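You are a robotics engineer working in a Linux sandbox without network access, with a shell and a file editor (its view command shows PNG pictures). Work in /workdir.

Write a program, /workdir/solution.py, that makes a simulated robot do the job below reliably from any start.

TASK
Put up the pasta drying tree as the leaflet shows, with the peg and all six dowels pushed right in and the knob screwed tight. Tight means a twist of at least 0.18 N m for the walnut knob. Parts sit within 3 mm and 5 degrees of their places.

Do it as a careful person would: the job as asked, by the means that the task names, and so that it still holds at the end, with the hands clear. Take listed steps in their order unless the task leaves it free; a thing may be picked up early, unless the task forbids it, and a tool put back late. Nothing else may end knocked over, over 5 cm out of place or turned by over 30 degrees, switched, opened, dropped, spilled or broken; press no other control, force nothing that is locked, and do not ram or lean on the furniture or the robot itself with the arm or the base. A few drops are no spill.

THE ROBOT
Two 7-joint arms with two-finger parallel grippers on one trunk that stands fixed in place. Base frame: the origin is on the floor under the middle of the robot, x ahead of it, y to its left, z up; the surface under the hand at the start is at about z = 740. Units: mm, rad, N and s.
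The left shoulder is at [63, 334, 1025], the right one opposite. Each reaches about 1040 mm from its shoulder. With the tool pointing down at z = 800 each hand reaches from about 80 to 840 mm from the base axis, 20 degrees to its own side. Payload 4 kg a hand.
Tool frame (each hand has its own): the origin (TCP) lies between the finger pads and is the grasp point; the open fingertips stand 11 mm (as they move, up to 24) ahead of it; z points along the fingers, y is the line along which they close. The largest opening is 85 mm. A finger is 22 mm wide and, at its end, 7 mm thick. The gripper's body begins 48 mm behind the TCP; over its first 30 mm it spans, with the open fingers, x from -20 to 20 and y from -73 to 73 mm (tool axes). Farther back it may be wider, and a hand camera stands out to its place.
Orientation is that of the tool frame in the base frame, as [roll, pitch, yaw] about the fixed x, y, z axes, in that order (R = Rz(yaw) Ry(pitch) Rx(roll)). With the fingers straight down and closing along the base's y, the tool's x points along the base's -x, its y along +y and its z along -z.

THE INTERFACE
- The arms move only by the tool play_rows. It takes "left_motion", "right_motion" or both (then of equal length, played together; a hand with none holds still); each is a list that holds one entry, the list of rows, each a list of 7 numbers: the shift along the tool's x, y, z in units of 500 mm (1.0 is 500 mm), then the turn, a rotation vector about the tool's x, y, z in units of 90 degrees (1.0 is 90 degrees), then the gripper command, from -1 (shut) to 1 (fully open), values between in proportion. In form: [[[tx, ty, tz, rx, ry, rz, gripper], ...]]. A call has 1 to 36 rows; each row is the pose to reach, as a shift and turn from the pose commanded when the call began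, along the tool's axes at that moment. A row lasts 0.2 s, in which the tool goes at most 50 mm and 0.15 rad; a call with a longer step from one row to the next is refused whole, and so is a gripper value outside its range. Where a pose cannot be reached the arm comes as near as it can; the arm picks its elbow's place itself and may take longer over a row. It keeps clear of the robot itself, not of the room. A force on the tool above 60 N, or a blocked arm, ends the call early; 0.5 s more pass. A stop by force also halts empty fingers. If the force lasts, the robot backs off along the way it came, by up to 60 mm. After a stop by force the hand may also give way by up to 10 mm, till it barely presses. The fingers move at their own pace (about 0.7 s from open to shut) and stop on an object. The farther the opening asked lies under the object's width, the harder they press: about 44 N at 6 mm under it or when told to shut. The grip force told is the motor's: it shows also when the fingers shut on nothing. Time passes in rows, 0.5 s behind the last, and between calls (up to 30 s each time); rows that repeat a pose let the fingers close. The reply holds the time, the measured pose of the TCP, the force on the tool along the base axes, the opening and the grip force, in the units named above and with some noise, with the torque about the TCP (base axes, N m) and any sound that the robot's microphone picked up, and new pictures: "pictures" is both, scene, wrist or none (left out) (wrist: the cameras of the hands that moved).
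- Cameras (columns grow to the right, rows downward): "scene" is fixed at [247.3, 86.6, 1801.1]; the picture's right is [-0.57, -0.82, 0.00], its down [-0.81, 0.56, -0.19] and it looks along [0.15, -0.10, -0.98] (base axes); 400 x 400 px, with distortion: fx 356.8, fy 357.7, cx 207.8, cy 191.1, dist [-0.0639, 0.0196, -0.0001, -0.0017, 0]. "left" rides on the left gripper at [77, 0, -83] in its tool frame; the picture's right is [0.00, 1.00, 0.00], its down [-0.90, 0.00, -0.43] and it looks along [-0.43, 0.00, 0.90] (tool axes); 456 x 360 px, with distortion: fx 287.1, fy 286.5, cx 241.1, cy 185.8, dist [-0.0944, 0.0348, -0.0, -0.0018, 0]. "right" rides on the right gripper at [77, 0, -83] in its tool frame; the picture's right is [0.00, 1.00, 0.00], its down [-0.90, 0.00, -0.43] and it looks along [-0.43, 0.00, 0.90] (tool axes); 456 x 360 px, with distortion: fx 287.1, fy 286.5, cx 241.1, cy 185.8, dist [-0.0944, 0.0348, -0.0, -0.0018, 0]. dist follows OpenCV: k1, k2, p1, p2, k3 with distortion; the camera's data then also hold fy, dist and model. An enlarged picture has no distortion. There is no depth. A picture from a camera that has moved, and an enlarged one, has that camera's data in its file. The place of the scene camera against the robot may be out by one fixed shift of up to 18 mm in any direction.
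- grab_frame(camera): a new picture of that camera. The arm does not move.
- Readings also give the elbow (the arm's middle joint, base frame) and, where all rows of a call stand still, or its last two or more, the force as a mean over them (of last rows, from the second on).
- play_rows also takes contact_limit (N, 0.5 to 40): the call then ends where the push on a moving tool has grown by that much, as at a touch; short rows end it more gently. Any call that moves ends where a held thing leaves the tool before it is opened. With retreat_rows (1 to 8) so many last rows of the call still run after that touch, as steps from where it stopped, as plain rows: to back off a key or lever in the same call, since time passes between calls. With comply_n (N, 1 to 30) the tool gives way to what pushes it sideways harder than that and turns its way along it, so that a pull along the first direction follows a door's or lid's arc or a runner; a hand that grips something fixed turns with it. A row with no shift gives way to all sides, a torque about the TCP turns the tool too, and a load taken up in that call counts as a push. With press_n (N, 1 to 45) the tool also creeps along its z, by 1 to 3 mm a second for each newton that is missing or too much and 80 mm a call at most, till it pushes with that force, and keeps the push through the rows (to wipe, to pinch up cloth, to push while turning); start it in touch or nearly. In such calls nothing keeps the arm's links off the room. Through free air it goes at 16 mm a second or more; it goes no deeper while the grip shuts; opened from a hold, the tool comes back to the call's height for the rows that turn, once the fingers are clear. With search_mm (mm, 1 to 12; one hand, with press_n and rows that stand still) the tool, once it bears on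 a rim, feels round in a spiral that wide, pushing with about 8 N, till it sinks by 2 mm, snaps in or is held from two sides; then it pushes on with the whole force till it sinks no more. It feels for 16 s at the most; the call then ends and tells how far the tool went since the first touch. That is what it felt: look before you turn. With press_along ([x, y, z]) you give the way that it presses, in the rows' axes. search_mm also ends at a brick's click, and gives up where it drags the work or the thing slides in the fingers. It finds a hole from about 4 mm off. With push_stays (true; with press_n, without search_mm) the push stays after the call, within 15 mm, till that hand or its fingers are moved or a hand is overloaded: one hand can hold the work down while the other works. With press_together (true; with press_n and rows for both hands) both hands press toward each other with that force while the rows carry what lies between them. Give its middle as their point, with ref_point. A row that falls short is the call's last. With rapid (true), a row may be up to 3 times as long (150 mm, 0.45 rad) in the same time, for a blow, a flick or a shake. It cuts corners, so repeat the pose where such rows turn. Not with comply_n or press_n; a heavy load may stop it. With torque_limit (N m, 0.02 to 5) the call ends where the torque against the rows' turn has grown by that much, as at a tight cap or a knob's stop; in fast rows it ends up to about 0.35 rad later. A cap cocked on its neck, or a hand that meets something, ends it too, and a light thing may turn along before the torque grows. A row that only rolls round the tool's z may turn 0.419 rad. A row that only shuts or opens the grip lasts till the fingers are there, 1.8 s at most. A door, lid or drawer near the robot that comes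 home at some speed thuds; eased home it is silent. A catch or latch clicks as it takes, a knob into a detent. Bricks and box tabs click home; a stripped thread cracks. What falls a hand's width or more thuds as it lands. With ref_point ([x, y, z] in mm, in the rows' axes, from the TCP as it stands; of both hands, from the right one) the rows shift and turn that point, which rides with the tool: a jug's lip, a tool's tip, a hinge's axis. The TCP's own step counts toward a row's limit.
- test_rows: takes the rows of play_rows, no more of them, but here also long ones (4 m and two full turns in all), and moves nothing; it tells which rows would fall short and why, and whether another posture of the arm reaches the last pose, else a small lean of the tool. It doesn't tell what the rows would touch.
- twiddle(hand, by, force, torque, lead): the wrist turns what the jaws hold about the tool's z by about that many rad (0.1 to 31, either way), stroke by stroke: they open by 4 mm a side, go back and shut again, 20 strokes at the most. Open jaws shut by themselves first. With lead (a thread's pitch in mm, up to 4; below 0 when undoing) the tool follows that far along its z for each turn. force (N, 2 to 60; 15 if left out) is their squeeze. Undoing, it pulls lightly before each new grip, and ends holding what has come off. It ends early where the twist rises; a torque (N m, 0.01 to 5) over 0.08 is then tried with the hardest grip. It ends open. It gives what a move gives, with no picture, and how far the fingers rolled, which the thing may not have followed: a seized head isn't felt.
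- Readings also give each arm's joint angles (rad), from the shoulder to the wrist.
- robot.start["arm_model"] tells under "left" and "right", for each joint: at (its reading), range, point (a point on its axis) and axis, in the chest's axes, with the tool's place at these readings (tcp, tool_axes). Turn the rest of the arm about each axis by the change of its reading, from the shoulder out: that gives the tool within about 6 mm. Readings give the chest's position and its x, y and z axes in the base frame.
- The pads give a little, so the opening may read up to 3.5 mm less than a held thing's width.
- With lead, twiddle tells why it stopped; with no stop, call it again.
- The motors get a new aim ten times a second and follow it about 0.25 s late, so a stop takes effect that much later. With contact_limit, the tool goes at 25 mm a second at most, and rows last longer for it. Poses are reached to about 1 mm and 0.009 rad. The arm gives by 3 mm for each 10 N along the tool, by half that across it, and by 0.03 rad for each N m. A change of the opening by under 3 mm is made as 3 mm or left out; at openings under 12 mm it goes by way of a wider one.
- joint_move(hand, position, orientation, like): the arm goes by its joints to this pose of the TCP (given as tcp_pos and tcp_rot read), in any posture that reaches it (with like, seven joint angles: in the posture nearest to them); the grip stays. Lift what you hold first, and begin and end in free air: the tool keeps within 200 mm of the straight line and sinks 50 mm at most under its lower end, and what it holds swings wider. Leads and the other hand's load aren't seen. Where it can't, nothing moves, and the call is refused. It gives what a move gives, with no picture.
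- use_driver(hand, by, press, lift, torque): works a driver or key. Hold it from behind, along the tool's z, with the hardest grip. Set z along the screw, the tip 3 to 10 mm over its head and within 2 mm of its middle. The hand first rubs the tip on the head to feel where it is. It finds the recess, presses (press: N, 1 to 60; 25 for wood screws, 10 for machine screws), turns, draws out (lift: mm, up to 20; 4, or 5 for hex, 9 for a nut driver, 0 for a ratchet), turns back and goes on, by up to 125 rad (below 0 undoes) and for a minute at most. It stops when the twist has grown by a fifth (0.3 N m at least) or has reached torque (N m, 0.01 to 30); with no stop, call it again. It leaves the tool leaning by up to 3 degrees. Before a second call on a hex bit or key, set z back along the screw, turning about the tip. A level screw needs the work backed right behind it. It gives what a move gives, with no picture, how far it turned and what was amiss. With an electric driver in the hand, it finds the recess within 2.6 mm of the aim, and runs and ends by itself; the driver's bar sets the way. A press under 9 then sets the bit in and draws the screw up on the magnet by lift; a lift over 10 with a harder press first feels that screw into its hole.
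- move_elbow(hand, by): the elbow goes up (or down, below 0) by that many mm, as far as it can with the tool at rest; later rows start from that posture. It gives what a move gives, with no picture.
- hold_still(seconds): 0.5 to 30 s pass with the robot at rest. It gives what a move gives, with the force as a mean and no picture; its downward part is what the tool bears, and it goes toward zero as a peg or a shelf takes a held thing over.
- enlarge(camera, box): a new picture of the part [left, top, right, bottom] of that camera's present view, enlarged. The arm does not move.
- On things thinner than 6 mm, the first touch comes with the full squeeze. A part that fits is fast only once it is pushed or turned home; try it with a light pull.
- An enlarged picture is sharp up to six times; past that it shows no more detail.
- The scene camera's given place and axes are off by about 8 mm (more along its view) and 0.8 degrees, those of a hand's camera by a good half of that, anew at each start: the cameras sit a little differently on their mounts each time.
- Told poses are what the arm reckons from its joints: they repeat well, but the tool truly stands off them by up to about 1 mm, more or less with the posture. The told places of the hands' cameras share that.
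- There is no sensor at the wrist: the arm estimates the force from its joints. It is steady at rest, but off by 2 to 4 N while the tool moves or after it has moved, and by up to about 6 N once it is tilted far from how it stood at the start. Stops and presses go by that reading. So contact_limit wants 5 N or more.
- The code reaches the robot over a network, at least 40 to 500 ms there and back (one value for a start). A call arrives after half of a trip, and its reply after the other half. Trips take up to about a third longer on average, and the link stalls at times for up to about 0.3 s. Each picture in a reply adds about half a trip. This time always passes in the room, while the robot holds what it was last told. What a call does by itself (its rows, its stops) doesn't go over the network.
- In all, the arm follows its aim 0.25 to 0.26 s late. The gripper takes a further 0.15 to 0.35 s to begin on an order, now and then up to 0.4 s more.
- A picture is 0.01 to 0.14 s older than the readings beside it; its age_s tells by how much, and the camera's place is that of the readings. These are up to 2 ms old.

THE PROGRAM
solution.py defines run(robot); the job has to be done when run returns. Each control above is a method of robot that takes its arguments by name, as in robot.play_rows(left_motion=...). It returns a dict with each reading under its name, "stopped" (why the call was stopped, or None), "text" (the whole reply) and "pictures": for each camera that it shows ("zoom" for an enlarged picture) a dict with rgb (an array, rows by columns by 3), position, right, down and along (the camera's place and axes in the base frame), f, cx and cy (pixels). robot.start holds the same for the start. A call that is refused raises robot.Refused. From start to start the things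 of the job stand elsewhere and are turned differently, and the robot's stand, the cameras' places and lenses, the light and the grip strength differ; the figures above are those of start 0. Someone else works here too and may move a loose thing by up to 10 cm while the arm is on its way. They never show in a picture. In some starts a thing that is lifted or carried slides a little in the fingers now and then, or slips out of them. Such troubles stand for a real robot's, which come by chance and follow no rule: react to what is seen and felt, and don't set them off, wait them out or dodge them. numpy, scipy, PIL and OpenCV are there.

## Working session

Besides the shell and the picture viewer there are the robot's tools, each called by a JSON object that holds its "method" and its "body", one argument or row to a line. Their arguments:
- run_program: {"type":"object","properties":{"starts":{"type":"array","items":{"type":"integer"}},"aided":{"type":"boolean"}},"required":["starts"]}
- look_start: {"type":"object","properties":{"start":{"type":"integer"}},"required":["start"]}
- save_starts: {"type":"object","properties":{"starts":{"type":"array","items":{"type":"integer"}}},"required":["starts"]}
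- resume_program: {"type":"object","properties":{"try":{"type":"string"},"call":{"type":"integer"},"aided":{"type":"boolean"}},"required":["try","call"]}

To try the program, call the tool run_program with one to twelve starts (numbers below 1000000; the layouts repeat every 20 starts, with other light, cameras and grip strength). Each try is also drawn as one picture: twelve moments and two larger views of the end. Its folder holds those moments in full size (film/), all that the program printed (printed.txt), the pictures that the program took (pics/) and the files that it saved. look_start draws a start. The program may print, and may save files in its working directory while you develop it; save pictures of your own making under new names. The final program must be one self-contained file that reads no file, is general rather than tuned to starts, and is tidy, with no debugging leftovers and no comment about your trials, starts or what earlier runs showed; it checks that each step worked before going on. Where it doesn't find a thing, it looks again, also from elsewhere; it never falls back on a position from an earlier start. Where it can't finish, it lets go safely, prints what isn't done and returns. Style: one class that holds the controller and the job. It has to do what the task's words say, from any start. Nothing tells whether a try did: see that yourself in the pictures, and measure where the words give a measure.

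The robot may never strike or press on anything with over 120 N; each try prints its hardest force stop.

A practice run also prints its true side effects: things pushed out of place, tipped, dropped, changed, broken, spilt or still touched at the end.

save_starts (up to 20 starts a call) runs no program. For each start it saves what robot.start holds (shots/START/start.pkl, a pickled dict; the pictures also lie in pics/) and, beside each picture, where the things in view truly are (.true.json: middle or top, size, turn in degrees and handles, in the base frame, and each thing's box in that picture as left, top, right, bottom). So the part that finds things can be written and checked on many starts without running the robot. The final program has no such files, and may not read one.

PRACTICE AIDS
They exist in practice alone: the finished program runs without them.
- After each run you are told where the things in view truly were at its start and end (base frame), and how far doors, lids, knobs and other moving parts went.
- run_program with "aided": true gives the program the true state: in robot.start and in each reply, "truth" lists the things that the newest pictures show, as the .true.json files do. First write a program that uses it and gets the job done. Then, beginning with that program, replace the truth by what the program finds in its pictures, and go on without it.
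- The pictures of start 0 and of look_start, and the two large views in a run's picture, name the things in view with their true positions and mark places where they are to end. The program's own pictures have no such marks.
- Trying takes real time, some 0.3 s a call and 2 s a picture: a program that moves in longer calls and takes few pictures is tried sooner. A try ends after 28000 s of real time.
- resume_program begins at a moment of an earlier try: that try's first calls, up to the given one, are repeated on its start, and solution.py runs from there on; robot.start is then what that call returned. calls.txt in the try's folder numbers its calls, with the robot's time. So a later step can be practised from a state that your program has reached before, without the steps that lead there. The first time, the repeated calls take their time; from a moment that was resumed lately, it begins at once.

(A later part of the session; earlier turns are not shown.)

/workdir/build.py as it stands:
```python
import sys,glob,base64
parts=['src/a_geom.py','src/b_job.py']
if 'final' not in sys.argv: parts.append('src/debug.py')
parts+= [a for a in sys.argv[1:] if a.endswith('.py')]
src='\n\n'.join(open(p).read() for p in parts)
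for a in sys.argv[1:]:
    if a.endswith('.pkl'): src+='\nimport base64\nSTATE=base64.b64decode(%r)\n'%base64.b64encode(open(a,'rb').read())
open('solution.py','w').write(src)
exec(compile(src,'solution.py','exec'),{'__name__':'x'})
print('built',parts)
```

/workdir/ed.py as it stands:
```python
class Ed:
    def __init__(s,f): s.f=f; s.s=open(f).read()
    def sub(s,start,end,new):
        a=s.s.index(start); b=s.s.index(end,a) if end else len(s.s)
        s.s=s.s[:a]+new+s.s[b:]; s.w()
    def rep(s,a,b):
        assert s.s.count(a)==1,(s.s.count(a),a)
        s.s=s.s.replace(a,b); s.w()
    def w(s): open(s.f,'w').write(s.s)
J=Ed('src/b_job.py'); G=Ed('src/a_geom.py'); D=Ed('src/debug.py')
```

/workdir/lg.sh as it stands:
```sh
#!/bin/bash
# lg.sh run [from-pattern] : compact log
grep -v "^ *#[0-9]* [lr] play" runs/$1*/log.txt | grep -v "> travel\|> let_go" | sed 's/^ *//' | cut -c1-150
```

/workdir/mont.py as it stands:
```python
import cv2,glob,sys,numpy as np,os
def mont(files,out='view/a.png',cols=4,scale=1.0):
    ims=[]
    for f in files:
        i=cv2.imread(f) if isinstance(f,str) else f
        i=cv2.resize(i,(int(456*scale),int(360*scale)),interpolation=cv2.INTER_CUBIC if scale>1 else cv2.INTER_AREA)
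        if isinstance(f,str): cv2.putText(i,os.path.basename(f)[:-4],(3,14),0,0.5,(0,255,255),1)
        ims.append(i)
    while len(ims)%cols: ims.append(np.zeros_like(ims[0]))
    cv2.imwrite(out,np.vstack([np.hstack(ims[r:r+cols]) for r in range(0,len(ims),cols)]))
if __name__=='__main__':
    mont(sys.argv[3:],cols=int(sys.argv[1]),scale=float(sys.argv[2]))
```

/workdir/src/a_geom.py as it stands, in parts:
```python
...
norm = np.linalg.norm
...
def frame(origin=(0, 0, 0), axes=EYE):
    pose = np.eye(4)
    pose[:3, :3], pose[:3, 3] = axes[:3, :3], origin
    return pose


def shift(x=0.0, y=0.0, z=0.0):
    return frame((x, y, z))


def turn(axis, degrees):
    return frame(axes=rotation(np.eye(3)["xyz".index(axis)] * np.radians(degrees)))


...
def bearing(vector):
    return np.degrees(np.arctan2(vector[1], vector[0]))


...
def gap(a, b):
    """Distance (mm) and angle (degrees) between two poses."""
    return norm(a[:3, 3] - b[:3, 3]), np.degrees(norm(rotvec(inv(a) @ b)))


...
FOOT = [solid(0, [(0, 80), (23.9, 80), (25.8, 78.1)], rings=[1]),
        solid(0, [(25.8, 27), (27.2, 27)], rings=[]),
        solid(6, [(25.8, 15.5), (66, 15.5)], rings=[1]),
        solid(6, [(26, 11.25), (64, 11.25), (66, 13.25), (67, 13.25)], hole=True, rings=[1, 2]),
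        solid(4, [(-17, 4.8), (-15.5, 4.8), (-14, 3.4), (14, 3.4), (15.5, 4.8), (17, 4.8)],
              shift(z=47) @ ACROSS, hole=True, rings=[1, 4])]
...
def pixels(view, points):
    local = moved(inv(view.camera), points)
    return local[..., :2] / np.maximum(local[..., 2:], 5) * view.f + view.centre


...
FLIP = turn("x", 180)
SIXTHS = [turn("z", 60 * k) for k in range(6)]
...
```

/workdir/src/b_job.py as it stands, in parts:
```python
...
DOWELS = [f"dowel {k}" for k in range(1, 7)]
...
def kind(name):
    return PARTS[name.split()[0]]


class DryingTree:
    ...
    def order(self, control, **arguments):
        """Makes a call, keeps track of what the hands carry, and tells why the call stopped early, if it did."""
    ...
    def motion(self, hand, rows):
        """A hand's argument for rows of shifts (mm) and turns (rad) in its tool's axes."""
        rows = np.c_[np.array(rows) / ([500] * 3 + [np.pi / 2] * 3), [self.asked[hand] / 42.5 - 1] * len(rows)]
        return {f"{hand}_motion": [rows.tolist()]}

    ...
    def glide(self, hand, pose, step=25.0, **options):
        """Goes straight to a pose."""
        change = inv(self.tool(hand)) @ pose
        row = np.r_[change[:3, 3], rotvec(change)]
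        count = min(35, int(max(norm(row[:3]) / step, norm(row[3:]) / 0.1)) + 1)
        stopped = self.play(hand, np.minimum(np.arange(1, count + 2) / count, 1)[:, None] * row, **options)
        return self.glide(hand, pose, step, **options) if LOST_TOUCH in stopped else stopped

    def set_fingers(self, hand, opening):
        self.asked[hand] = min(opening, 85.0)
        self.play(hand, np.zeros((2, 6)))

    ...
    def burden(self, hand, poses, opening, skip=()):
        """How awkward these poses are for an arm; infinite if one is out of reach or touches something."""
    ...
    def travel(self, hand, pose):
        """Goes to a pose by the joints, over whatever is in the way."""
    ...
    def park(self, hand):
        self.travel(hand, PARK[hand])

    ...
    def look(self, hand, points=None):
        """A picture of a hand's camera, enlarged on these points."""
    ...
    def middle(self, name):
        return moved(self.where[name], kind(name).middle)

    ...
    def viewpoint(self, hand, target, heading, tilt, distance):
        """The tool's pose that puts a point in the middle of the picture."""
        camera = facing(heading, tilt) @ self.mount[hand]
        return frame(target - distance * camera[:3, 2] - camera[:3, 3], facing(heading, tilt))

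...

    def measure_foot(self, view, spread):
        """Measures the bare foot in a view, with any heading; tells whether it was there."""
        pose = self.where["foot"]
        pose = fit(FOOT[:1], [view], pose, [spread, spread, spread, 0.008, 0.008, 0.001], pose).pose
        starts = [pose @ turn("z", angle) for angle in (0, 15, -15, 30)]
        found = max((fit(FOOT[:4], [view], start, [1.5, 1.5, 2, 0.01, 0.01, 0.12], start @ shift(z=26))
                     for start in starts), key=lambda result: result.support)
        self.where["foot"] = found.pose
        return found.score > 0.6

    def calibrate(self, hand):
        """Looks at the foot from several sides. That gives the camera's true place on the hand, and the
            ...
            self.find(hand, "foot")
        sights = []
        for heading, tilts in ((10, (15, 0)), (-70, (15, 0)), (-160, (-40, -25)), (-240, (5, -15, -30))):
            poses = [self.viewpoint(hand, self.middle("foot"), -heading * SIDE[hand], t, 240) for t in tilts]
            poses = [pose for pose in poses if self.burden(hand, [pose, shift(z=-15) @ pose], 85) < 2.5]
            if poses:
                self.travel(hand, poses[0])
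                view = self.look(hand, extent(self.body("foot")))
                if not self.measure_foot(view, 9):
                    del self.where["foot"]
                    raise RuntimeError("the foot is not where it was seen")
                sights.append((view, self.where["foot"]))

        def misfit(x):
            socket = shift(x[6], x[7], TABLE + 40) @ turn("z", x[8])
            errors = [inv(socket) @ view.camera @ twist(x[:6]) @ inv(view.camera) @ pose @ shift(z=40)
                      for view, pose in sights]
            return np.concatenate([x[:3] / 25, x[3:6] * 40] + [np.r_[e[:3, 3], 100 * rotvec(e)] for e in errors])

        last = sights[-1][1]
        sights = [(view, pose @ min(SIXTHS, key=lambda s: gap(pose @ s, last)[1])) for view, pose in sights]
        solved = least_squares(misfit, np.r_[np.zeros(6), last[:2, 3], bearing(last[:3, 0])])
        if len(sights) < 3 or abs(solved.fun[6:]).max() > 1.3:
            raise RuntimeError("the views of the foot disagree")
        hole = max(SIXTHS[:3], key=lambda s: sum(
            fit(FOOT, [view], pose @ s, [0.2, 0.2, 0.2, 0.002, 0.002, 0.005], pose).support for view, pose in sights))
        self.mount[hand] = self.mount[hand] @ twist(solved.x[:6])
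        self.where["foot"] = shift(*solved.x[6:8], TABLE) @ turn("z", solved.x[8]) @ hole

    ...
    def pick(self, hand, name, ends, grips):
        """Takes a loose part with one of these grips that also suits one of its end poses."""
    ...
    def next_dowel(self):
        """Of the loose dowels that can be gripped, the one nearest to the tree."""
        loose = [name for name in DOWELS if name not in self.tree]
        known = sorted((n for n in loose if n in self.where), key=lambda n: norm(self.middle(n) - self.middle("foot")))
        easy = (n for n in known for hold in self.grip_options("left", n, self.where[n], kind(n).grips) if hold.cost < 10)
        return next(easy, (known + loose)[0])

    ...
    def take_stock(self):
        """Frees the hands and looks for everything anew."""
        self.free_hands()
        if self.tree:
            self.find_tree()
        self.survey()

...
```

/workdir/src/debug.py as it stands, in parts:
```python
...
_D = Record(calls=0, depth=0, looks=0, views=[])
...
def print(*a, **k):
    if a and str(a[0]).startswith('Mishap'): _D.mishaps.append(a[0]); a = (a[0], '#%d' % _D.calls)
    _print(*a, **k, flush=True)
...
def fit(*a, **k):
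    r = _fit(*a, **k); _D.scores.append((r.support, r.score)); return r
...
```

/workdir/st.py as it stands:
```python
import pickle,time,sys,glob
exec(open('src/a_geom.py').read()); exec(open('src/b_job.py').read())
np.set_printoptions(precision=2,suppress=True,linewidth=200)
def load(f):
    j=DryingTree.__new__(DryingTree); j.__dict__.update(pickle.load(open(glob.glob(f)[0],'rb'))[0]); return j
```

```bash
cd /workdir && ./lg.sh 025_start3 | sed -n '/left the fingers/,$p' | cut -c1-260 | head -50; ls runs/025_start3/o4[0-2]*.jpg
```

```text
!! the dowel 2 has left the fingers
!! the dowel 2 has left the fingers
!! the dowel 2 has left the fingers
!! the dowel 2 has left the fingers
Mishap: the dowel 2 has left the fingers. #372
> take_stock() #372
> free_hands() #372
> find_tree() #378
> survey() #391
> search(left, ..) #391
seen #395 {'dowel 2': [403.0, 226.0, 761.0], 'dowel 5': [504.0, 344.0, 761.0], 'dowel 6': [507.0, 310.0, 761.0]}
seen #398 {}
seen #401 {}
seen #404 {}
seen #407 {}
seen #410 {}
seen #413 {}
> search(right, ..) #415
> fit_dowel() #415
> turn_tree([ 14.5 -25.1  13. ]) #415
> brace([ 14.5 -25.1  13. ]) #415
fit #418 head True score 0.80 at [425.4 -16.8 969.3] moved [-0.1 -0.3  0.3] rot [ 0.2  0.1 -0.2]
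> start_dowel(dowel 2) #421
> bring(left, dowel 2, 8) #421
> pick(left, dowel 2, .., ..) #421
fit #427 dowel 2 True score 0.56 at [406.1 228.9 760.9] moved [151.1  28.3  -0.1] rot [   0.     0.  -178.8]
fit #431 dowel 2 False score 0.26 at [406.1 228.9 760.9] moved [0. 0. 0.] rot [-0. -0.  0.]
fit #435 dowel 2 True score 0.59 at [405.9 228.9 760.8] moved [147.4  27.   -0. ] rot [ -0.   -0.  179.9]
fit #439 dowel 2 False score 0.25 at [405.9 228.9 760.8] moved [0. 0. 0.] rot [-0.  0. -0.]
fit #443 dowel 2 True score 0.55 at [405.7 228.9 760.7] moved [-0.3 -0.1 -0.2] rot [ 0. -0.  0.]
fit #447 dowel 2 False score 0.29 at [405.7 228.9 760.7] moved [0. 0. 0.] rot [ 0. -0.  0.]
fit #451 dowel 2 True score 0.80 at [398.  227.2 760.5] moved [-7.7 -1.7 -0.1] rot [ 0. -0.  0.]
fit #455 dowel 2 False score 0.23 at [398.  227.2 760.5] moved [0. 0. 0.] rot [ 0.  0. -0.]
fit #459 dowel 2 True score 0.77 at [397.9 227.3 760.4] moved [-0.1  0.1 -0.1] rot [ 0. -0.  0.]
fit #463 dowel 2 False score 0.25 at [397.9 227.3 760.4] moved [0. 0. 0.] rot [ 0.  0. -0.]
!! the dowel 2 could not be taken
!! the dowel 2 could not be taken
!! the dowel 2 could not be taken
!! the dowel 2 could not be taken
Mishap: the dowel 2 could not be taken. #464
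> take_stock() #464
> free_hands() #464
> find_tree() #470
> survey() #483
> search(left, ..) #483
seen #487 {'dowel 2': [402.0, 225.0, 761.0], 'dowel 5': [502.0, 344.0, 761.0], 'dowel 6': [507.0, 309.0, 761.0]}
seen #490 {}
seen #493 {}
seen #496 {}
seen #499 {}
runs/025_start3/o418.jpg
runs/025_start3/o427.jpg
```

```bash
cd /workdir && python3 mont.py 2 1 runs/025_start3/o427.jpg runs/025_start3/o431.jpg runs/025_start3/o451.jpg runs/025_start3/o455.jpg; ls runs/025_start3/state*; grep -n "dowel" runs/025_start3/printed.txt | head -3
```

```text
runs/025_start3/state_020_fit_foot.pkl
runs/025_start3/state_034_set_foot.pkl
runs/025_start3/state_066_fit_post.pkl
runs/025_start3/state_087_fit_peg.pkl
runs/025_start3/state_127_fit_head.pkl
runs/025_start3/state_149_fit_knob.pkl
runs/025_start3/state_177_fit_dowel.pkl
runs/025_start3/state_216_fit_dowel.pkl
runs/025_start3/state_288_fit_dowel.pkl
runs/025_start3/state_340_fit_dowel.pkl
runs/025_start3/state_415_fit_dowel.pkl
runs/025_start3/state_507_fit_dowel.pkl
runs/025_start3/state_600_fit_dowel.pkl
runs/025_start3/state_656_end.pkl
1:calls 656 t 1661.8 tree ['foot', 'post', 'peg', 'head', 'knob', 'dowel 4', 'dowel 1', 'dowel 3']
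2:Mishap: the dowel 2 has left the fingers. #372
3:Mishap: the dowel 2 could not be taken. #464
```

View /workdir/view/a.png

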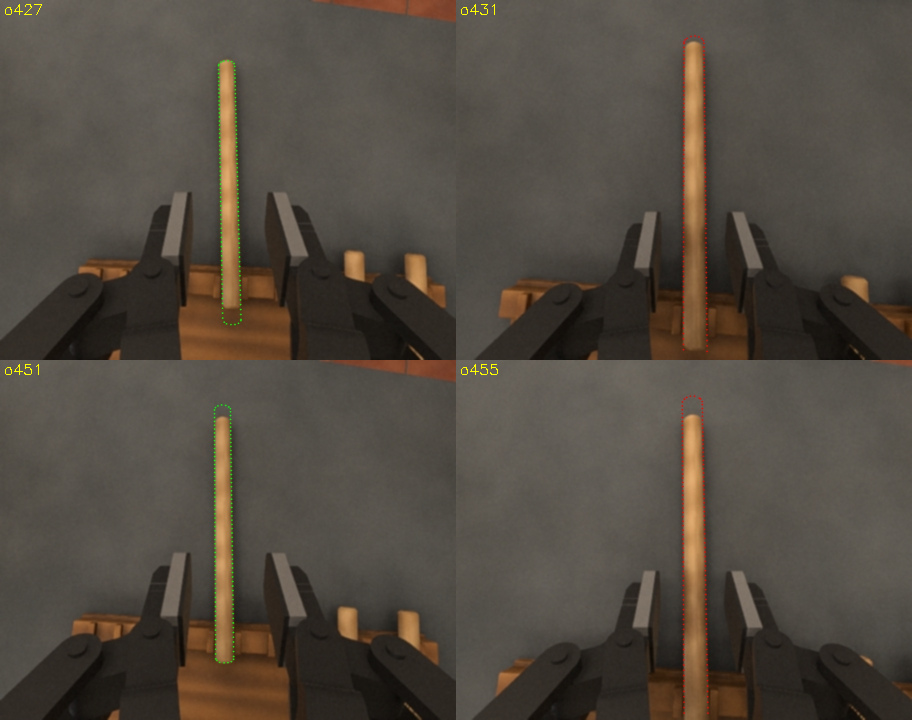

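```bash
cd /workdir && cat > p.py <<'EOF'
from ed import *
J.rep('''    def measure_foot(self, view, spread):
        """Measures the bare foot in a view, with any heading; tells whether it was there."""
        pose = self.where["foot"]
        pose = fit(FOOT[:1], [view], pose, [spread, spread, spread, 0.008, 0.008, 0.001], pose).pose
''','''    def measure_foot(self, view):
        """Measures the bare foot in a view, with any heading; tells whether it was there."""
        pose = frame(self.where["foot"][:3, 3]) @ turn("z", bearing(self.where["foot"][:3, 0]))
        for spread in (12, 3):
            pose = fit(FOOT[:1], [view], pose, [spread, spread, spread, 0.008, 0.008, 0.001], pose).pose
''')
J.rep("if not self.measure_foot(view, 9):","if not self.measure_foot(view):")
J.sub('        last = sights[-1][1]\n','        hole = max(SIXTHS[:3]','''        sights = [(view, pose @ min(SIXTHS, key=lambda s: gap(pose @ s, sights[-1][1])[1])) for view, pose in sights]
        while len(sights) > 2:
            last = sights[-1][1]
            solved = least_squares(misfit, np.r_[np.zeros(6), last[:2, 3], bearing(last[:3, 0])])
            errors = abs(solved.fun[6:]).reshape(-1, 6).max(1)
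            if errors.max() < 1.3:
                break
            del sights[errors.argmax()]
        else:
            raise RuntimeError("the views of the foot disagree")
''')
EOF
python3 p.py
cat > e8.py <<'EOF'
def snap(job, hand, at, tag):
    """stereo pair above a place, saved with the calibrated camera and the truth"""
    job.set_fingers(hand, 85)
    poses = [job.viewpoint(hand, at, h, t, 270) for h in range(0, 360, 45) for t in (-25, -10)]
    pose = min(poses, key=lambda p: job.burden(hand, [p @ shift(y=-45), p @ shift(y=45)], 85))
    job.travel(hand, pose @ shift(y=-45)); a = job.look(hand)
    job.glide(hand, pose @ shift(y=45)); b = job.look(hand)
    truth = job.robot.grab_frame(camera=hand)['truth']; _D.calls += 1
    pickle.dump((a, b, truth, dict(job.where)), open('snap_%s.pkl' % tag, 'wb'))
    cv2.imwrite('snap_%s.jpg' % tag, a.smooth[..., ::-1].clip(0, 255).astype(np.uint8))
def drop(job, hand, name, rng, goal):
    tool = job.tool(hand); d = goal - tool[:3, 3]; d /= norm(d); k = int(rng.integers(0, 4))
    rows = np.outer(np.arange(1, k + 5), np.r_[tool[:3, :3].T @ d * 18, rng.normal(size=3) * 0.025])
    m = job.motion(hand, rows); width = job.load[hand].width
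    for r in m[hand + '_motion'][0][k:]: r[6] = min(width + 14, 85) / 42.5 - 1
    job.load[hand] = None; job.asked[hand] = width + 14
    job.order('play_rows', **m); job.order('hold_still', seconds=2)
    job.glide(hand, shift(z=60) @ job.tool(hand))
def experiment(job):
    rng = np.random.default_rng(int(job.tool('left')[0, 3] * 10))
    job.take_stock(); job.calibrate('right'); job.park('right'); job.calibrate('left')
    for k in range(3):
        name = job.next_dowel()
        try:
            job.pick('left', name, [job.where[name], job.where[name] @ FLIP], kind(name).grips)
        except RuntimeError: break
        drop(job, 'left', name, rng, np.array([420, 170, 1050]))
        snap(job, 'left', job.middle('rest') + [0, -40, 0], 'dowel%d' % k)
        del job.where[name]; job.tree.append(name); DOWELS.remove(name); job.tree.remove(name)
    job.park('left')
    for name in ('knob', 'head', 'peg', 'post'):
        try:
            job.pick('right', name, [job.where[name]], kind(name).spare)
        except RuntimeError: continue
        at = job.middle(name) * [1, 1, 0] + [0, 0, 750]
        drop(job, 'right', name, rng, job.middle('foot') + [0, 0, 400])
        snap(job, 'right', at, name)
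EOF
python3 build.py e8.py
```

```text
built ['src/a_geom.py', 'src/b_job.py', 'src/debug.py', 'e8.py']
```

{"method": "run_program", "body": {
  "starts": [0,1,2,3,4,5,6,7,8,9,10,11],
  "aided": true
}}

```text
start 0: the program ran to its end; ended at 358 s after 143 calls; force stops 0; side effects: gk tree knob on the floor; picture: runs/030_start0/film.png
truly, at the start (base frame, mm): marble foot middle [521.0, -22.0, 773.0], turned -9.0 degrees; beech post middle [633.0, -284.0, 751.0], turned 9.0 degrees; walnut peg middle [473.0, -151.0, 748.0], turned -90.0 degrees; walnut head middle [390.0, -310.0, 753.0], turned 130.0 degrees; beech dowel middle [351.0, 300.0, 761.0], turned 5.0 degrees; beech dowel middle [354.0, 266.0, 761.0], turned 5.0 degrees; beech dowel middle [357.0, 233.0, 761.0], turned 5.0 degrees; beech dowel middle [360.0, 199.0, 761.0], turned 5.0 degrees; beech dowel middle [363.0, 165.0, 761.0], turned 5.0 degrees; beech dowel middle [365.0, 131.0, 761.0], turned 5.0 degrees; walnut knob middle [381.0, -102.0, 754.0], turned -141.0 degrees; dowel rest middle [358.0, 215.0, 750.0], turned -85.0 degrees; leaflet middle [856.0, -99.0, 873.0], turned -109.0 degrees
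truly, at the end (base frame, mm): marble foot middle [521.0, -22.0, 773.0], turned -9.0 degrees; beech post middle [686.0, -256.0, 751.0], turned 8.0 degrees; walnut peg middle [476.0, -145.0, 748.0], turned -89.0 degrees; walnut head middle [430.0, -278.0, 769.0], turned 77.0 degrees; beech dowel middle [351.0, 300.0, 761.0], turned 5.0 degrees; beech dowel middle [354.0, 266.0, 761.0], turned 5.0 degrees; beech dowel middle [357.0, 233.0, 761.0], turned 5.0 degrees; beech dowel middle [360.0, 199.0, 761.0], turned 5.0 degrees; beech dowel middle [363.0, 165.0, 761.0], turned 5.0 degrees; beech dowel middle [365.0, 131.0, 761.0], turned 5.0 degrees; leaflet middle [856.0, -99.0, 873.0], turned -109.0 degrees; bag of flour middle [965.0, -610.0, 834.0], turned -98.0 degrees; dowel rest middle [358.0, 215.0, 750.0], turned -85.0 degrees
calls 143 t 357.8 tree []

start 1: the program ran to its end; ended at 534 s after 211 calls; force stops 0; side effects: none; picture: runs/030_start1/film.png
truly, at the start (base frame, mm): marble foot middle [450.0, 19.0, 773.0], turned -92.0 degrees; beech post middle [615.0, -192.0, 751.0], turned 8.0 degrees; walnut peg middle [291.0, -19.0, 748.0], turned 21.0 degrees; walnut head middle [340.0, -276.0, 753.0], turned 167.0 degrees; beech dowel middle [587.0, 406.0, 761.0], turned -38.0 degrees; beech dowel middle [567.0, 379.0, 761.0], turned -38.0 degrees; beech dowel middle [546.0, 352.0, 761.0], turned -38.0 degrees; beech dowel middle [525.0, 325.0, 761.0], turned -38.0 degrees; beech dowel middle [504.0, 299.0, 761.0], turned -38.0 degrees; beech dowel middle [483.0, 272.0, 761.0], turned -38.0 degrees; walnut knob middle [470.0, -128.0, 754.0], turned -101.0 degrees; dowel rest middle [535.0, 338.0, 750.0], turned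 -128.0 degrees; leaflet middle [841.0, 27.0, 873.0], turned -74.0 degrees
truly, at the end (base frame, mm): marble foot middle [450.0, 19.0, 773.0], turned -92.0 degrees; beech post middle [615.0, -192.0, 751.0], turned 8.0 degrees; walnut head middle [344.0, -239.0, 753.0], turned 131.0 degrees; beech dowel middle [588.0, 407.0, 761.0], turned -38.0 degrees; beech dowel middle [567.0, 380.0, 761.0], turned -38.0 degrees; beech dowel middle [546.0, 353.0, 761.0], turned -38.0 degrees; beech dowel middle [527.0, 323.0, 761.0], turned -56.0 degrees; beech dowel middle [502.0, 284.0, 766.0], turned -54.0 degrees; beech dowel middle [373.0, 149.0, 745.0], turned -39.0 degrees; walnut knob middle [509.0, -94.0, 754.0], turned -20.0 degrees; leaflet middle [841.0, 27.0, 873.0], turned -74.0 degrees
calls 211 t 533.5 tree []

start 2: the program ran to its end; ended at 382 s after 176 calls; force stops 0; side effects: none; picture: runs/030_start2/film.png
truly, at the start (base frame, mm): marble foot middle [380.0, -53.0, 773.0], turned -166.0 degrees; beech post middle [417.0, -358.0, 751.0], turned 22.0 degrees; walnut peg middle [447.0, -201.0, 748.0], turned 34.0 degrees; walnut head middle [614.0, -59.0, 753.0], turned -110.0 degrees; beech dowel middle [567.0, 282.0, 761.0], turned -26.0 degrees; beech dowel middle [552.0, 251.0, 761.0], turned -26.0 degrees; beech dowel middle [538.0, 221.0, 761.0], turned -26.0 degrees; beech dowel middle [523.0, 190.0, 761.0], turned -26.0 degrees; beech dowel middle [508.0, 159.0, 761.0], turned -26.0 degrees; beech dowel middle [494.0, 129.0, 761.0], turned -26.0 degrees; walnut knob middle [547.0, -317.0, 754.0], turned 54.0 degrees; dowel rest middle [530.0, 205.0, 750.0], turned -116.0 degrees
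truly, at the end (base frame, mm): marble foot middle [380.0, -53.0, 773.0], turned -166.0 degrees; beech post middle [417.0, -358.0, 751.0], turned 22.0 degrees; walnut peg middle [463.0, -144.0, 748.0], turned 150.0 degrees; walnut head middle [583.0, -58.0, 753.0], turned -114.0 degrees; beech dowel middle [567.0, 282.0, 761.0], turned -26.0 degrees; beech dowel middle [553.0, 252.0, 761.0], turned -26.0 degrees; beech dowel middle [538.0, 221.0, 761.0], turned -26.0 degrees; beech dowel middle [514.0, 174.0, 761.0], turned -26.0 degrees; beech dowel middle [490.0, 161.0, 765.0], turned -20.0 degrees; beech dowel middle [488.0, 131.0, 761.0], turned -25.0 degrees; walnut knob middle [595.0, -304.0, 755.0], turned 70.0 degrees
calls 176 t 381.0 tree []

start 3: the program ran to its end; ended at 508 s after 203 calls; force stops 0; side effects: none; picture: runs/030_start3/film.png
truly, at the start (base frame, mm): marble foot middle [429.0, 50.0, 773.0], turned 89.0 degrees; beech post middle [698.0, -193.0, 751.0], turned -1.0 degrees; walnut peg middle [420.0, -281.0, 748.0], turned 51.0 degrees; walnut head middle [577.0, -56.0, 753.0], turned 122.0 degrees; beech dowel middle [502.0, 346.0, 761.0], turned 7.0 degrees; beech dowel middle [506.0, 313.0, 761.0], turned 7.0 degrees; beech dowel middle [510.0, 279.0, 761.0], turned 7.0 degrees; beech dowel middle [514.0, 245.0, 761.0], turned 7.0 degrees; beech dowel middle [518.0, 211.0, 761.0], turned 7.0 degrees; beech dowel middle [522.0, 178.0, 761.0], turned 7.0 degrees; walnut knob middle [496.0, -163.0, 754.0], turned -93.0 degrees; dowel rest middle [512.0, 262.0, 750.0], turned -83.0 degrees
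truly, at the end (base frame, mm): marble foot middle [429.0, 50.0, 773.0], turned 89.0 degrees; beech post middle [718.0, -188.0, 751.0], turned 178.0 degrees; walnut peg middle [396.0, -207.0, 748.0], turned 54.0 degrees; walnut head middle [554.0, -34.0, 753.0], turned 113.0 degrees; beech dowel middle [502.0, 347.0, 761.0], turned 7.0 degrees; beech dowel middle [506.0, 314.0, 761.0], turned 7.0 degrees; beech dowel middle [510.0, 280.0, 761.0], turned 7.0 degrees; beech dowel middle [507.0, 236.0, 766.0], turned 7.0 degrees; beech dowel middle [515.0, 211.0, 761.0], turned 7.0 degrees; beech dowel middle [487.0, 117.0, 745.0], turned -24.0 degrees; walnut knob middle [513.0, -132.0, 755.0], turned -56.0 degrees; leaflet middle [876.0, 55.0, 873.0], turned -104.0 degrees; bag of flour middle [965.0, -510.0, 834.0], turned -98.0 degrees
calls 203 t 507.8 tree []

start 4: the program ran to its end; ended at 537 s after 220 calls; force stops 0; side effects: none; picture: runs/030_start4/film.png
truly, at the start (base frame, mm): marble foot middle [549.0, 26.0, 773.0], turned 160.0 degrees; beech post middle [524.0, -268.0, 751.0], turned -12.0 degrees; walnut peg middle [337.0, -82.0, 748.0], turned 43.0 degrees; walnut head middle [331.0, 50.0, 753.0], turned -43.0 degrees; beech dowel middle [486.0, 436.0, 761.0], turned 18.0 degrees; beech dowel middle [497.0, 404.0, 761.0], turned 18.0 degrees; beech dowel middle [508.0, 371.0, 761.0], turned 18.0 degrees; beech dowel middle [518.0, 339.0, 761.0], turned 18.0 degrees; beech dowel middle [529.0, 307.0, 761.0], turned 18.0 degrees; beech dowel middle [540.0, 275.0, 761.0], turned 18.0 degrees; walnut knob middle [651.0, -123.0, 754.0], turned 111.0 degrees; dowel rest middle [513.0, 355.0, 750.0], turned -72.0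 degrees
truly, at the end (base frame, mm): marble foot middle [549.0, 26.0, 773.0], turned 160.0 degrees; beech post middle [556.0, -247.0, 751.0], turned 171.0 degrees; walnut peg middle [391.0, -139.0, 748.0], turned 39.0 degrees; walnut head middle [409.0, 13.0, 753.0], turned -40.0 degrees; beech dowel middle [486.0, 436.0, 761.0], turned 18.0 degrees; beech dowel middle [497.0, 404.0, 761.0], turned 18.0 degrees; beech dowel middle [508.0, 371.0, 761.0], turned 18.0 degrees; beech dowel middle [506.0, 319.0, 761.0], turned 18.0 degrees; beech dowel middle [499.0, 278.0, 760.0], turned 22.0 degrees; beech dowel middle [563.0, 119.0, 745.0], turned 17.0 degrees; walnut knob middle [588.0, -244.0, 757.0], turned -163.0 degrees; bag of flour middle [915.0, -510.0, 834.0], turned -98.0 degrees; dowel rest middle [513.0, 355.0, 750.0], turned -72.0 degrees
calls 220 t 536.6 tree []

start 5: the program ran to its end; ended at 494 s after 221 calls; force stops 0; side effects: none; picture: runs/030_start5/film.png
truly, at the start (base frame, mm): marble foot middle [517.0, -3.0, 773.0], turned 126.0 degrees; beech post middle [507.0, -325.0, 751.0], turned 3.0 degrees; walnut peg middle [406.0, -285.0, 748.0], turned 40.0 degrees; walnut head middle [343.0, 76.0, 753.0], turned -75.0 degrees; beech dowel middle [405.0, 332.0, 761.0], turned -13.0 degrees; beech dowel middle [398.0, 299.0, 761.0], turned -13.0 degrees; beech dowel middle [390.0, 266.0, 761.0], turned -13.0 degrees; beech dowel middle [382.0, 232.0, 761.0], turned -13.0 degrees; beech dowel middle [374.0, 199.0, 761.0], turned -13.0 degrees; beech dowel middle [366.0, 166.0, 761.0], turned -13.0 degrees; walnut knob middle [666.0, -338.0, 754.0], turned -67.0 degrees; dowel rest middle [386.0, 248.0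, 750.0], turned -103.0 degrees; leaflet middle [847.0, -114.0, 873.0], turned -81.0 degrees
truly, at the end (base frame, mm): marble foot middle [517.0, -3.0, 773.0], turned 126.0 degrees; beech post middle [507.0, -325.0, 751.0], turned 3.0 degrees; walnut peg middle [406.0, -285.0, 748.0], turned 40.0 degrees; walnut head middle [410.0, 12.0, 766.0], turned -180.0 degrees; beech dowel middle [408.0, 326.0, 761.0], turned -13.0 degrees; beech dowel middle [400.0, 293.0, 761.0], turned -13.0 degrees; beech dowel middle [392.0, 260.0, 761.0], turned -13.0 degrees; beech dowel middle [388.0, 231.0, 764.0], turned -8.0 degrees; beech dowel middle [379.0, 194.0, 761.0], turned 5.0 degrees; beech dowel middle [371.0, 164.0, 764.0], turned -10.0 degrees; walnut knob middle [679.0, -349.0, 757.0], turned 136.0 degrees; leaflet middle [847.0, -114.0, 873.0], turned -81.0 degrees; dowel rest middle [388.0, 243.0, 750.0], turned -103.0 degrees
calls 221 t 493.5 tree []

start 6: the program ran to its end; ended at 132 s after 43 calls; force stops 0; side effects: none; picture: runs/030_start6/film.png
truly, at the start (base frame, mm): marble foot middle [698.0, -56.0, 773.0], turned 46.0 degrees; beech post middle [640.0, -306.0, 751.0], turned -1.0 degrees; walnut peg middle [458.0, -311.0, 748.0], turned -97.0 degrees; walnut head middle [485.0, -19.0, 753.0], turned -54.0 degrees; beech dowel middle [579.0, 328.0, 761.0], turned -30.0 degrees; beech dowel middle [562.0, 299.0, 761.0], turned -30.0 degrees; beech dowel middle [545.0, 269.0, 761.0], turned -30.0 degrees; beech dowel middle [528.0, 240.0, 761.0], turned -30.0 degrees; beech dowel middle [511.0, 210.0, 761.0], turned -30.0 degrees; beech dowel middle [494.0, 181.0, 761.0], turned -30.0 degrees; walnut knob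 middle [770.0, -274.0, 754.0], turned -166.0 degrees; dowel rest middle [536.0, 254.0, 750.0], turned -120.0 degrees
truly, at the end (base frame, mm): marble foot middle [698.0, -56.0, 773.0], turned 46.0 degrees; beech post middle [640.0, -306.0, 751.0], turned -1.0 degrees; walnut peg middle [458.0, -311.0, 748.0], turned -97.0 degrees; walnut head middle [485.0, -19.0, 753.0], turned -54.0 degrees; beech dowel middle [579.0, 328.0, 761.0], turned -30.0 degrees; beech dowel middle [562.0, 299.0, 761.0], turned -30.0 degrees; beech dowel middle [545.0, 269.0, 761.0], turned -30.0 degrees; beech dowel middle [528.0, 240.0, 761.0], turned -30.0 degrees; beech dowel middle [511.0, 210.0, 761.0], turned -30.0 degrees; beech dowel middle [494.0, 181.0, 761.0], turned -30.0 degrees; walnut knob middle [770.0, -274.0, 754.0], turned -166.0 degrees; dowel rest middle [536.0, 254.0, 750.0], turned -120.0 degrees; leaflet middle [980.0, -157.0, 873.0], turned -91.0 degrees
calls 43 t 132.1 tree []
Error RuntimeError('the views of the foot disagree') [('run', 1664), ('experiment', 1691), ('_c', 1635), ('calibrate', 946)]

start 7: the program ran to its end; ended at 447 s after 188 calls; force stops 0; side effects: gk tree peg on the floor; picture: runs/030_start7/film.png
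truly, at the start (base frame, mm): marble foot middle [507.0, 45.0, 773.0], turned 124.0 degrees; beech post middle [582.0, -229.0, 751.0], turned -18.0 degrees; walnut peg middle [331.0, -193.0, 748.0], turned 178.0 degrees; walnut head middle [393.0, -126.0, 753.0], turned 175.0 degrees; beech dowel middle [601.0, 411.0, 761.0], turned -36.0 degrees; beech dowel middle [581.0, 384.0, 761.0], turned -36.0 degrees; beech dowel middle [561.0, 356.0, 761.0], turned -36.0 degrees; beech dowel middle [541.0, 329.0, 761.0], turned -36.0 degrees; beech dowel middle [521.0, 301.0, 761.0], turned -36.0 degrees; beech dowel middle [501.0, 274.0, 761.0], turned -36.0 degrees; walnut knob middle [404.0, -261.0, 754.0], turned -126.0 degrees; dowel rest middle [551.0, 342.0, 750.0], turned -126.0 degrees; leaflet middle [827.0, 79.0, 873.0], turned -94.0 degrees
truly, at the end (base frame, mm): marble foot middle [507.0, 45.0, 773.0], turned 124.0 degrees; beech post middle [582.0, -229.0, 751.0], turned -18.0 degrees; walnut head middle [406.0, -102.0, 753.0], turned 180.0 degrees; beech dowel middle [602.0, 411.0, 761.0], turned -36.0 degrees; beech dowel middle [582.0, 384.0, 761.0], turned -36.0 degrees; beech dowel middle [562.0, 356.0, 761.0], turned -36.0 degrees; beech dowel middle [539.0, 322.0, 766.0], turned -36.0 degrees; beech dowel middle [503.0, 268.0, 750.0], turned -89.0 degrees; beech dowel middle [451.0, 178.0, 745.0], turned -37.0 degrees; walnut knob middle [408.0, -249.0, 754.0], turned -126.0 degrees; leaflet middle [827.0, 79.0, 873.0], turned -94.0 degrees
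calls 188 t 446.7 tree []

start 8: the program ran to its end; ended at 538 s after 198 calls; force stops 0; side effects: none; picture: runs/030_start8/film.png
truly, at the start (base frame, mm): marble foot middle [461.0, -31.0, 773.0], turned 129.0 degrees; beech post middle [587.0, -284.0, 751.0], turned -10.0 degrees; walnut peg middle [463.0, -177.0, 748.0], turned -90.0 degrees; walnut head middle [359.0, -387.0, 753.0], turned 56.0 degrees; beech dowel middle [457.0, 335.0, 761.0], turned 25.0 degrees; beech dowel middle [472.0, 304.0, 761.0], turned 25.0 degrees; beech dowel middle [486.0, 273.0, 761.0], turned 25.0 degrees; beech dowel middle [500.0, 242.0, 761.0], turned 25.0 degrees; beech dowel middle [514.0, 211.0, 761.0], turned 25.0 degrees; beech dowel middle [529.0, 180.0, 761.0], turned 25.0 degrees; walnut knob middle [477.0, -320.0, 754.0], turned -123.0 degrees; dowel rest middle [493.0, 257.0, 750.0], turned -65.0 degrees
truly, at the end (base frame, mm): marble foot middle [461.0, -31.0, 773.0], turned 129.0 degrees; beech post middle [644.0, -274.0, 751.0], turned -10.0 degrees; walnut head middle [368.0, -373.0, 753.0], turned 40.0 degrees; beech dowel middle [456.0, 343.0, 761.0], turned 24.0 degrees; beech dowel middle [469.0, 312.0, 761.0], turned 24.0 degrees; beech dowel middle [483.0, 282.0, 761.0], turned 24.0 degrees; beech dowel middle [497.0, 250.0, 761.0], turned 24.0 degrees; beech dowel middle [511.0, 219.0, 761.0], turned 24.0 degrees; beech dowel middle [484.0, 229.0, 761.0], turned 24.0 degrees; walnut knob middle [473.0, -342.0, 755.0], turned 171.0 degrees; leaflet middle [850.0, -15.0, 873.0], turned -96.0 degrees
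calls 198 t 537.4 tree []

start 9: the program ran to its end; ended at 445 s after 206 calls; force stops 0; side effects: none; picture: runs/030_start9/film.png
truly, at the start (base frame, mm): marble foot middle [483.0, 67.0, 773.0], turned -111.0 degrees; beech post middle [612.0, -272.0, 751.0], turned 1.0 degrees; walnut peg middle [338.0, -9.0, 748.0], turned -42.0 degrees; walnut head middle [539.0, -298.0, 753.0], turned 153.0 degrees; beech dowel middle [478.0, 418.0, 761.0], turned 6.0 degrees; beech dowel middle [482.0, 384.0, 761.0], turned 6.0 degrees; beech dowel middle [485.0, 350.0, 761.0], turned 6.0 degrees; beech dowel middle [489.0, 317.0, 761.0], turned 6.0 degrees; beech dowel middle [493.0, 283.0, 761.0], turned 6.0 degrees; beech dowel middle [497.0, 249.0, 761.0], turned 6.0 degrees; walnut knob middle [539.0, -429.0, 754.0], turned -29.0 degrees; dowel rest middle [487.0, 333.0, 750.0], turned -84.0 degrees; leaflet middle [783.0, 120.0, 873.0], turned -98.0 degrees
truly, at the end (base frame, mm): marble foot middle [483.0, 67.0, 773.0], turned -111.0 degrees; beech post middle [653.0, -254.0, 751.0], turned -5.0 degrees; walnut peg middle [343.0, -2.0, 748.0], turned -37.0 degrees; walnut head middle [530.0, -261.0, 753.0], turned 154.0 degrees; beech dowel middle [478.0, 418.0, 761.0], turned 6.0 degrees; beech dowel middle [481.0, 384.0, 761.0], turned 6.0 degrees; beech dowel middle [485.0, 351.0, 761.0], turned 6.0 degrees; beech dowel middle [478.0, 299.0, 761.0], turned 5.0 degrees; beech dowel middle [474.0, 270.0, 761.0], turned 15.0 degrees; beech dowel middle [468.0, 156.0, 745.0], turned -2.0 degrees; walnut knob middle [559.0, -460.0, 755.0], turned -117.0 degrees; bag of flour middle [965.0, -510.0, 834.0], turned -98.0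 degrees; dowel rest middle [487.0, 333.0, 750.0], turned -84.0 degrees
calls 206 t 444.4 tree []

start 10: the program ran to its end; ended at 399 s after 178 calls; force stops 0; side effects: none; picture: runs/030_start10/film.png
truly, at the start (base frame, mm): marble foot middle [484.0, 18.0, 773.0], turned -78.0 degrees; beech post middle [664.0, -264.0, 751.0], turned 9.0 degrees; walnut peg middle [572.0, -205.0, 748.0], turned -124.0 degrees; walnut head middle [388.0, -232.0, 753.0], turned 42.0 degrees; beech dowel middle [466.0, 357.0, 761.0], turned -3.0 degrees; beech dowel middle [464.0, 323.0, 761.0], turned -3.0 degrees; beech dowel middle [462.0, 289.0, 761.0], turned -3.0 degrees; beech dowel middle [460.0, 255.0, 761.0], turned -3.0 degrees; beech dowel middle [458.0, 221.0, 761.0], turned -3.0 degrees; beech dowel middle [456.0, 187.0, 761.0], turned -3.0 degrees; walnut knob middle [567.0, -373.0, 754.0], turned 71.0 degrees; dowel rest middle [461.0, 271.0, 750.0], turned -93.0 degrees; leaflet middle [857.0, 129.0, 873.0], turned -74.0 degrees
truly, at the end (base frame, mm): marble foot middle [484.0, 18.0, 773.0], turned -78.0 degrees; beech post middle [667.0, -264.0, 751.0], turned 11.0 degrees; walnut peg middle [596.0, -204.0, 748.0], turned 107.0 degrees; walnut head middle [399.0, -205.0, 753.0], turned 30.0 degrees; beech dowel middle [467.0, 356.0, 761.0], turned -3.0 degrees; beech dowel middle [465.0, 322.0, 761.0], turned -3.0 degrees; beech dowel middle [462.0, 288.0, 761.0], turned -3.0 degrees; beech dowel middle [460.0, 254.0, 761.0], turned -3.0 degrees; beech dowel middle [458.0, 220.0, 761.0], turned -3.0 degrees; beech dowel middle [455.0, 193.0, 762.0], turned 5.0 degrees; walnut knob middle [640.0, -330.0, 755.0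], turned 103.0 degrees; leaflet middle [857.0, 129.0, 873.0], turned -74.0 degrees; dowel rest middle [461.0, 271.0, 750.0], turned -93.0 degrees
calls 178 t 399.1 tree []

start 11: the program ran to its end; ended at 296 s after 125 calls; force stops 0; side effects: none; picture: runs/030_start11/film.png
truly, at the start (base frame, mm): marble foot middle [500.0, -39.0, 773.0], turned 36.0 degrees; beech post middle [517.0, -282.0, 751.0], turned -13.0 degrees; walnut peg middle [315.0, -171.0, 748.0], turned 131.0 degrees; walnut head middle [421.0, -462.0, 753.0], turned -82.0 degrees; beech dowel middle [464.0, 297.0, 761.0], turned 32.0 degrees; beech dowel middle [482.0, 268.0, 761.0], turned 32.0 degrees; beech dowel middle [500.0, 239.0, 761.0], turned 32.0 degrees; beech dowel middle [518.0, 210.0, 761.0], turned 32.0 degrees; beech dowel middle [536.0, 181.0, 761.0], turned 32.0 degrees; beech dowel middle [554.0, 152.0, 761.0], turned 32.0 degrees; walnut knob middle [365.0, -317.0, 754.0], turned -31.0 degrees; dowel rest middle [509.0, 224.0, 750.0], turned -58.0 degrees
truly, at the end (base frame, mm): marble foot middle [500.0, -39.0, 773.0], turned 36.0 degrees; beech post middle [517.0, -282.0, 751.0], turned -13.0 degrees; walnut peg middle [294.0, -179.0, 748.0], turned 120.0 degrees; walnut head middle [428.0, -408.0, 753.0], turned -84.0 degrees; beech dowel middle [464.0, 297.0, 761.0], turned 32.0 degrees; beech dowel middle [482.0, 268.0, 761.0], turned 32.0 degrees; beech dowel middle [500.0, 239.0, 761.0], turned 32.0 degrees; beech dowel middle [518.0, 210.0, 761.0], turned 32.0 degrees; beech dowel middle [536.0, 181.0, 761.0], turned 32.0 degrees; beech dowel middle [554.0, 152.0, 761.0], turned 32.0 degrees; walnut knob middle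 [305.0, -293.0, 757.0], turned -117.0 degrees; leaflet middle [829.0, 36.0, 873.0], turned -94.0 degrees
calls 125 t 296.4 tree []
```

```bash
cd /workdir && python3 - <<'EOF'
import cv2,glob,numpy as np
fs=sorted(glob.glob('runs/030_start*/snap_dowel*.jpg'),key=lambda f:(int(f.split('start')[1].split('/')[0]),f))
ims=[]
for f in fs:
    im=cv2.imread(f)[20:320,68:388].copy(); cv2.putText(im,f.split('start')[1].replace('/snap_dowel','.')[:-4],(4,16),0,.55,(0,255,255),1); ims.append(cv2.resize(im,None,fx=.85,fy=.85))
while len(ims)%6: ims.append(0*ims[0])
cv2.imwrite('view/a.png',np.vstack([np.hstack(ims[i:i+6]) for i in range(0,len(ims),6)]))
print(len(fs))
EOF
```

```text
23
```

View /workdir/view/a.png

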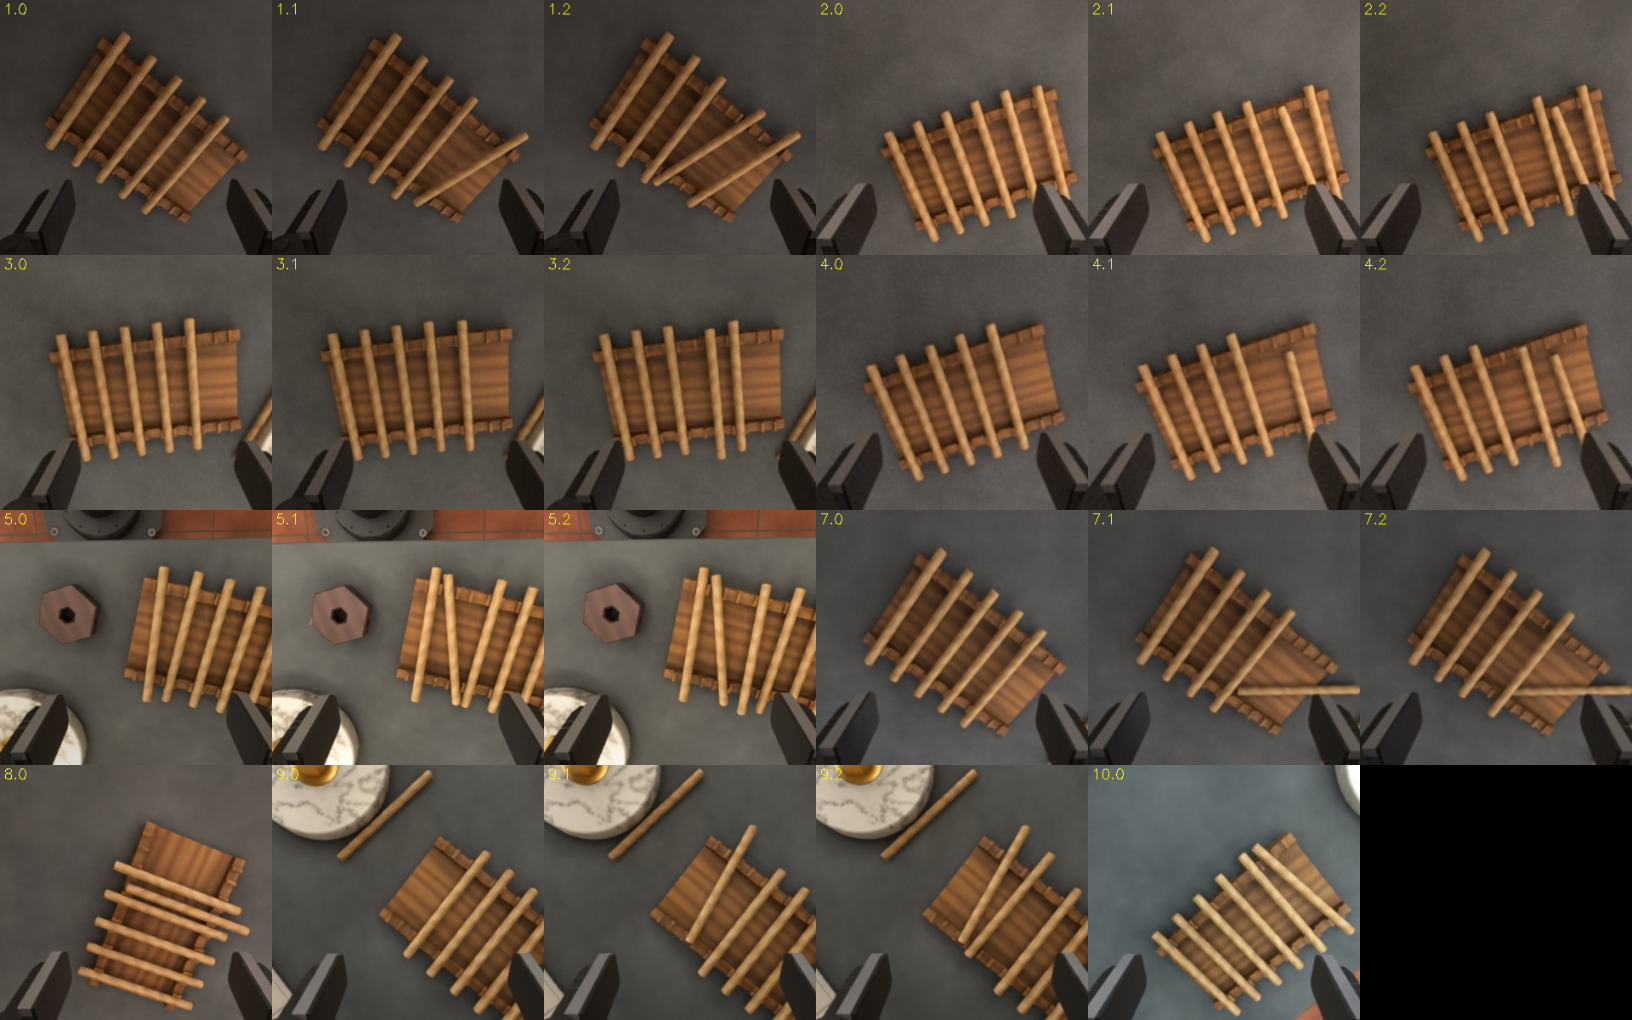

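```bash
cd /workdir && python3 - <<'EOF'
import cv2,glob,numpy as np,pickle
from st import *
fs=sorted(glob.glob('runs/030_start*/snap_knob.pkl'),key=lambda f:(int(f.split('start')[1].split('/')[0]),f))+['runs/030_start0/snap_head.pkl','runs/030_start5/snap_head.pkl']
ims=[]
for f in fs:
    a,b,truth,where=pickle.load(open(f,'rb')); n=f[-8:-4]
    t=[t for t in truth if n in t['name']]
    if not t: print(f,'not in view'); continue
    t=t[0]; print(f,t['centre'],t['size'],t['yaw'])
    for v in (a,):
        u=pixels(v,np.array(t['centre'],float)).round().astype(int); r=28 if n=='knob' else 50
        im=cv2.getRectSubPix(v.smooth[...,::-1].clip(0,255).astype(np.uint8),(2*r,2*r),tuple(map(float,u))); im=cv2.resize(im,(200,200),interpolation=cv2.INTER_CUBIC)
        cv2.putText(im,f.split('start')[1][:2]+' z%d'%t['centre'][2],(4,16),0,.55,(0,255,255),1); ims.append(im)
while len(ims)%6: ims.append(0*ims[0])
cv2.imwrite('view/a.png',np.vstack([np.hstack(ims[i:i+6]) for i in range(0,len(ims),6)]))
EOF
```

```text
runs/030_start0/snap_knob.pkl [949.0, -697.0, 17.0] [30.0, 30.0, 29.0] -19.0
runs/030_start1/snap_knob.pkl [509.0, -94.0, 754.0] [30.0, 30.0, 29.0] -20.0
runs/030_start2/snap_knob.pkl [595.0, -304.0, 755.0] [30.0, 30.0, 29.0] 70.0
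runs/030_start3/snap_knob.pkl [513.0, -132.0, 755.0] [30.0, 30.0, 29.0] -56.0
runs/030_start4/snap_knob.pkl [588.0, -244.0, 757.0] [30.0, 30.0, 29.0] -163.0
runs/030_start5/snap_knob.pkl [679.0, -349.0, 757.0] [30.0, 30.0, 29.0] 136.0
runs/030_start7/snap_knob.pkl [408.0, -249.0, 754.0] [30.0, 30.0, 29.0] -126.0
runs/030_start8/snap_knob.pkl [473.0, -342.0, 755.0] [30.0, 30.0, 29.0] 171.0
runs/030_start9/snap_knob.pkl [559.0, -460.0, 755.0] [30.0, 30.0, 29.0] -117.0
runs/030_start10/snap_knob.pkl [640.0, -330.0, 755.0] [30.0, 30.0, 29.0] 103.0
runs/030_start11/snap_knob.pkl [305.0, -293.0, 757.0] [30.0, 30.0, 29.0] -117.0
runs/030_start0/snap_head.pkl [430.0, -278.0, 769.0] [67.0, 58.0, 26.0] 77.0
runs/030_start5/snap_head.pkl [410.0, 12.0, 766.0] [67.0, 58.0, 26.0] -180.0
```

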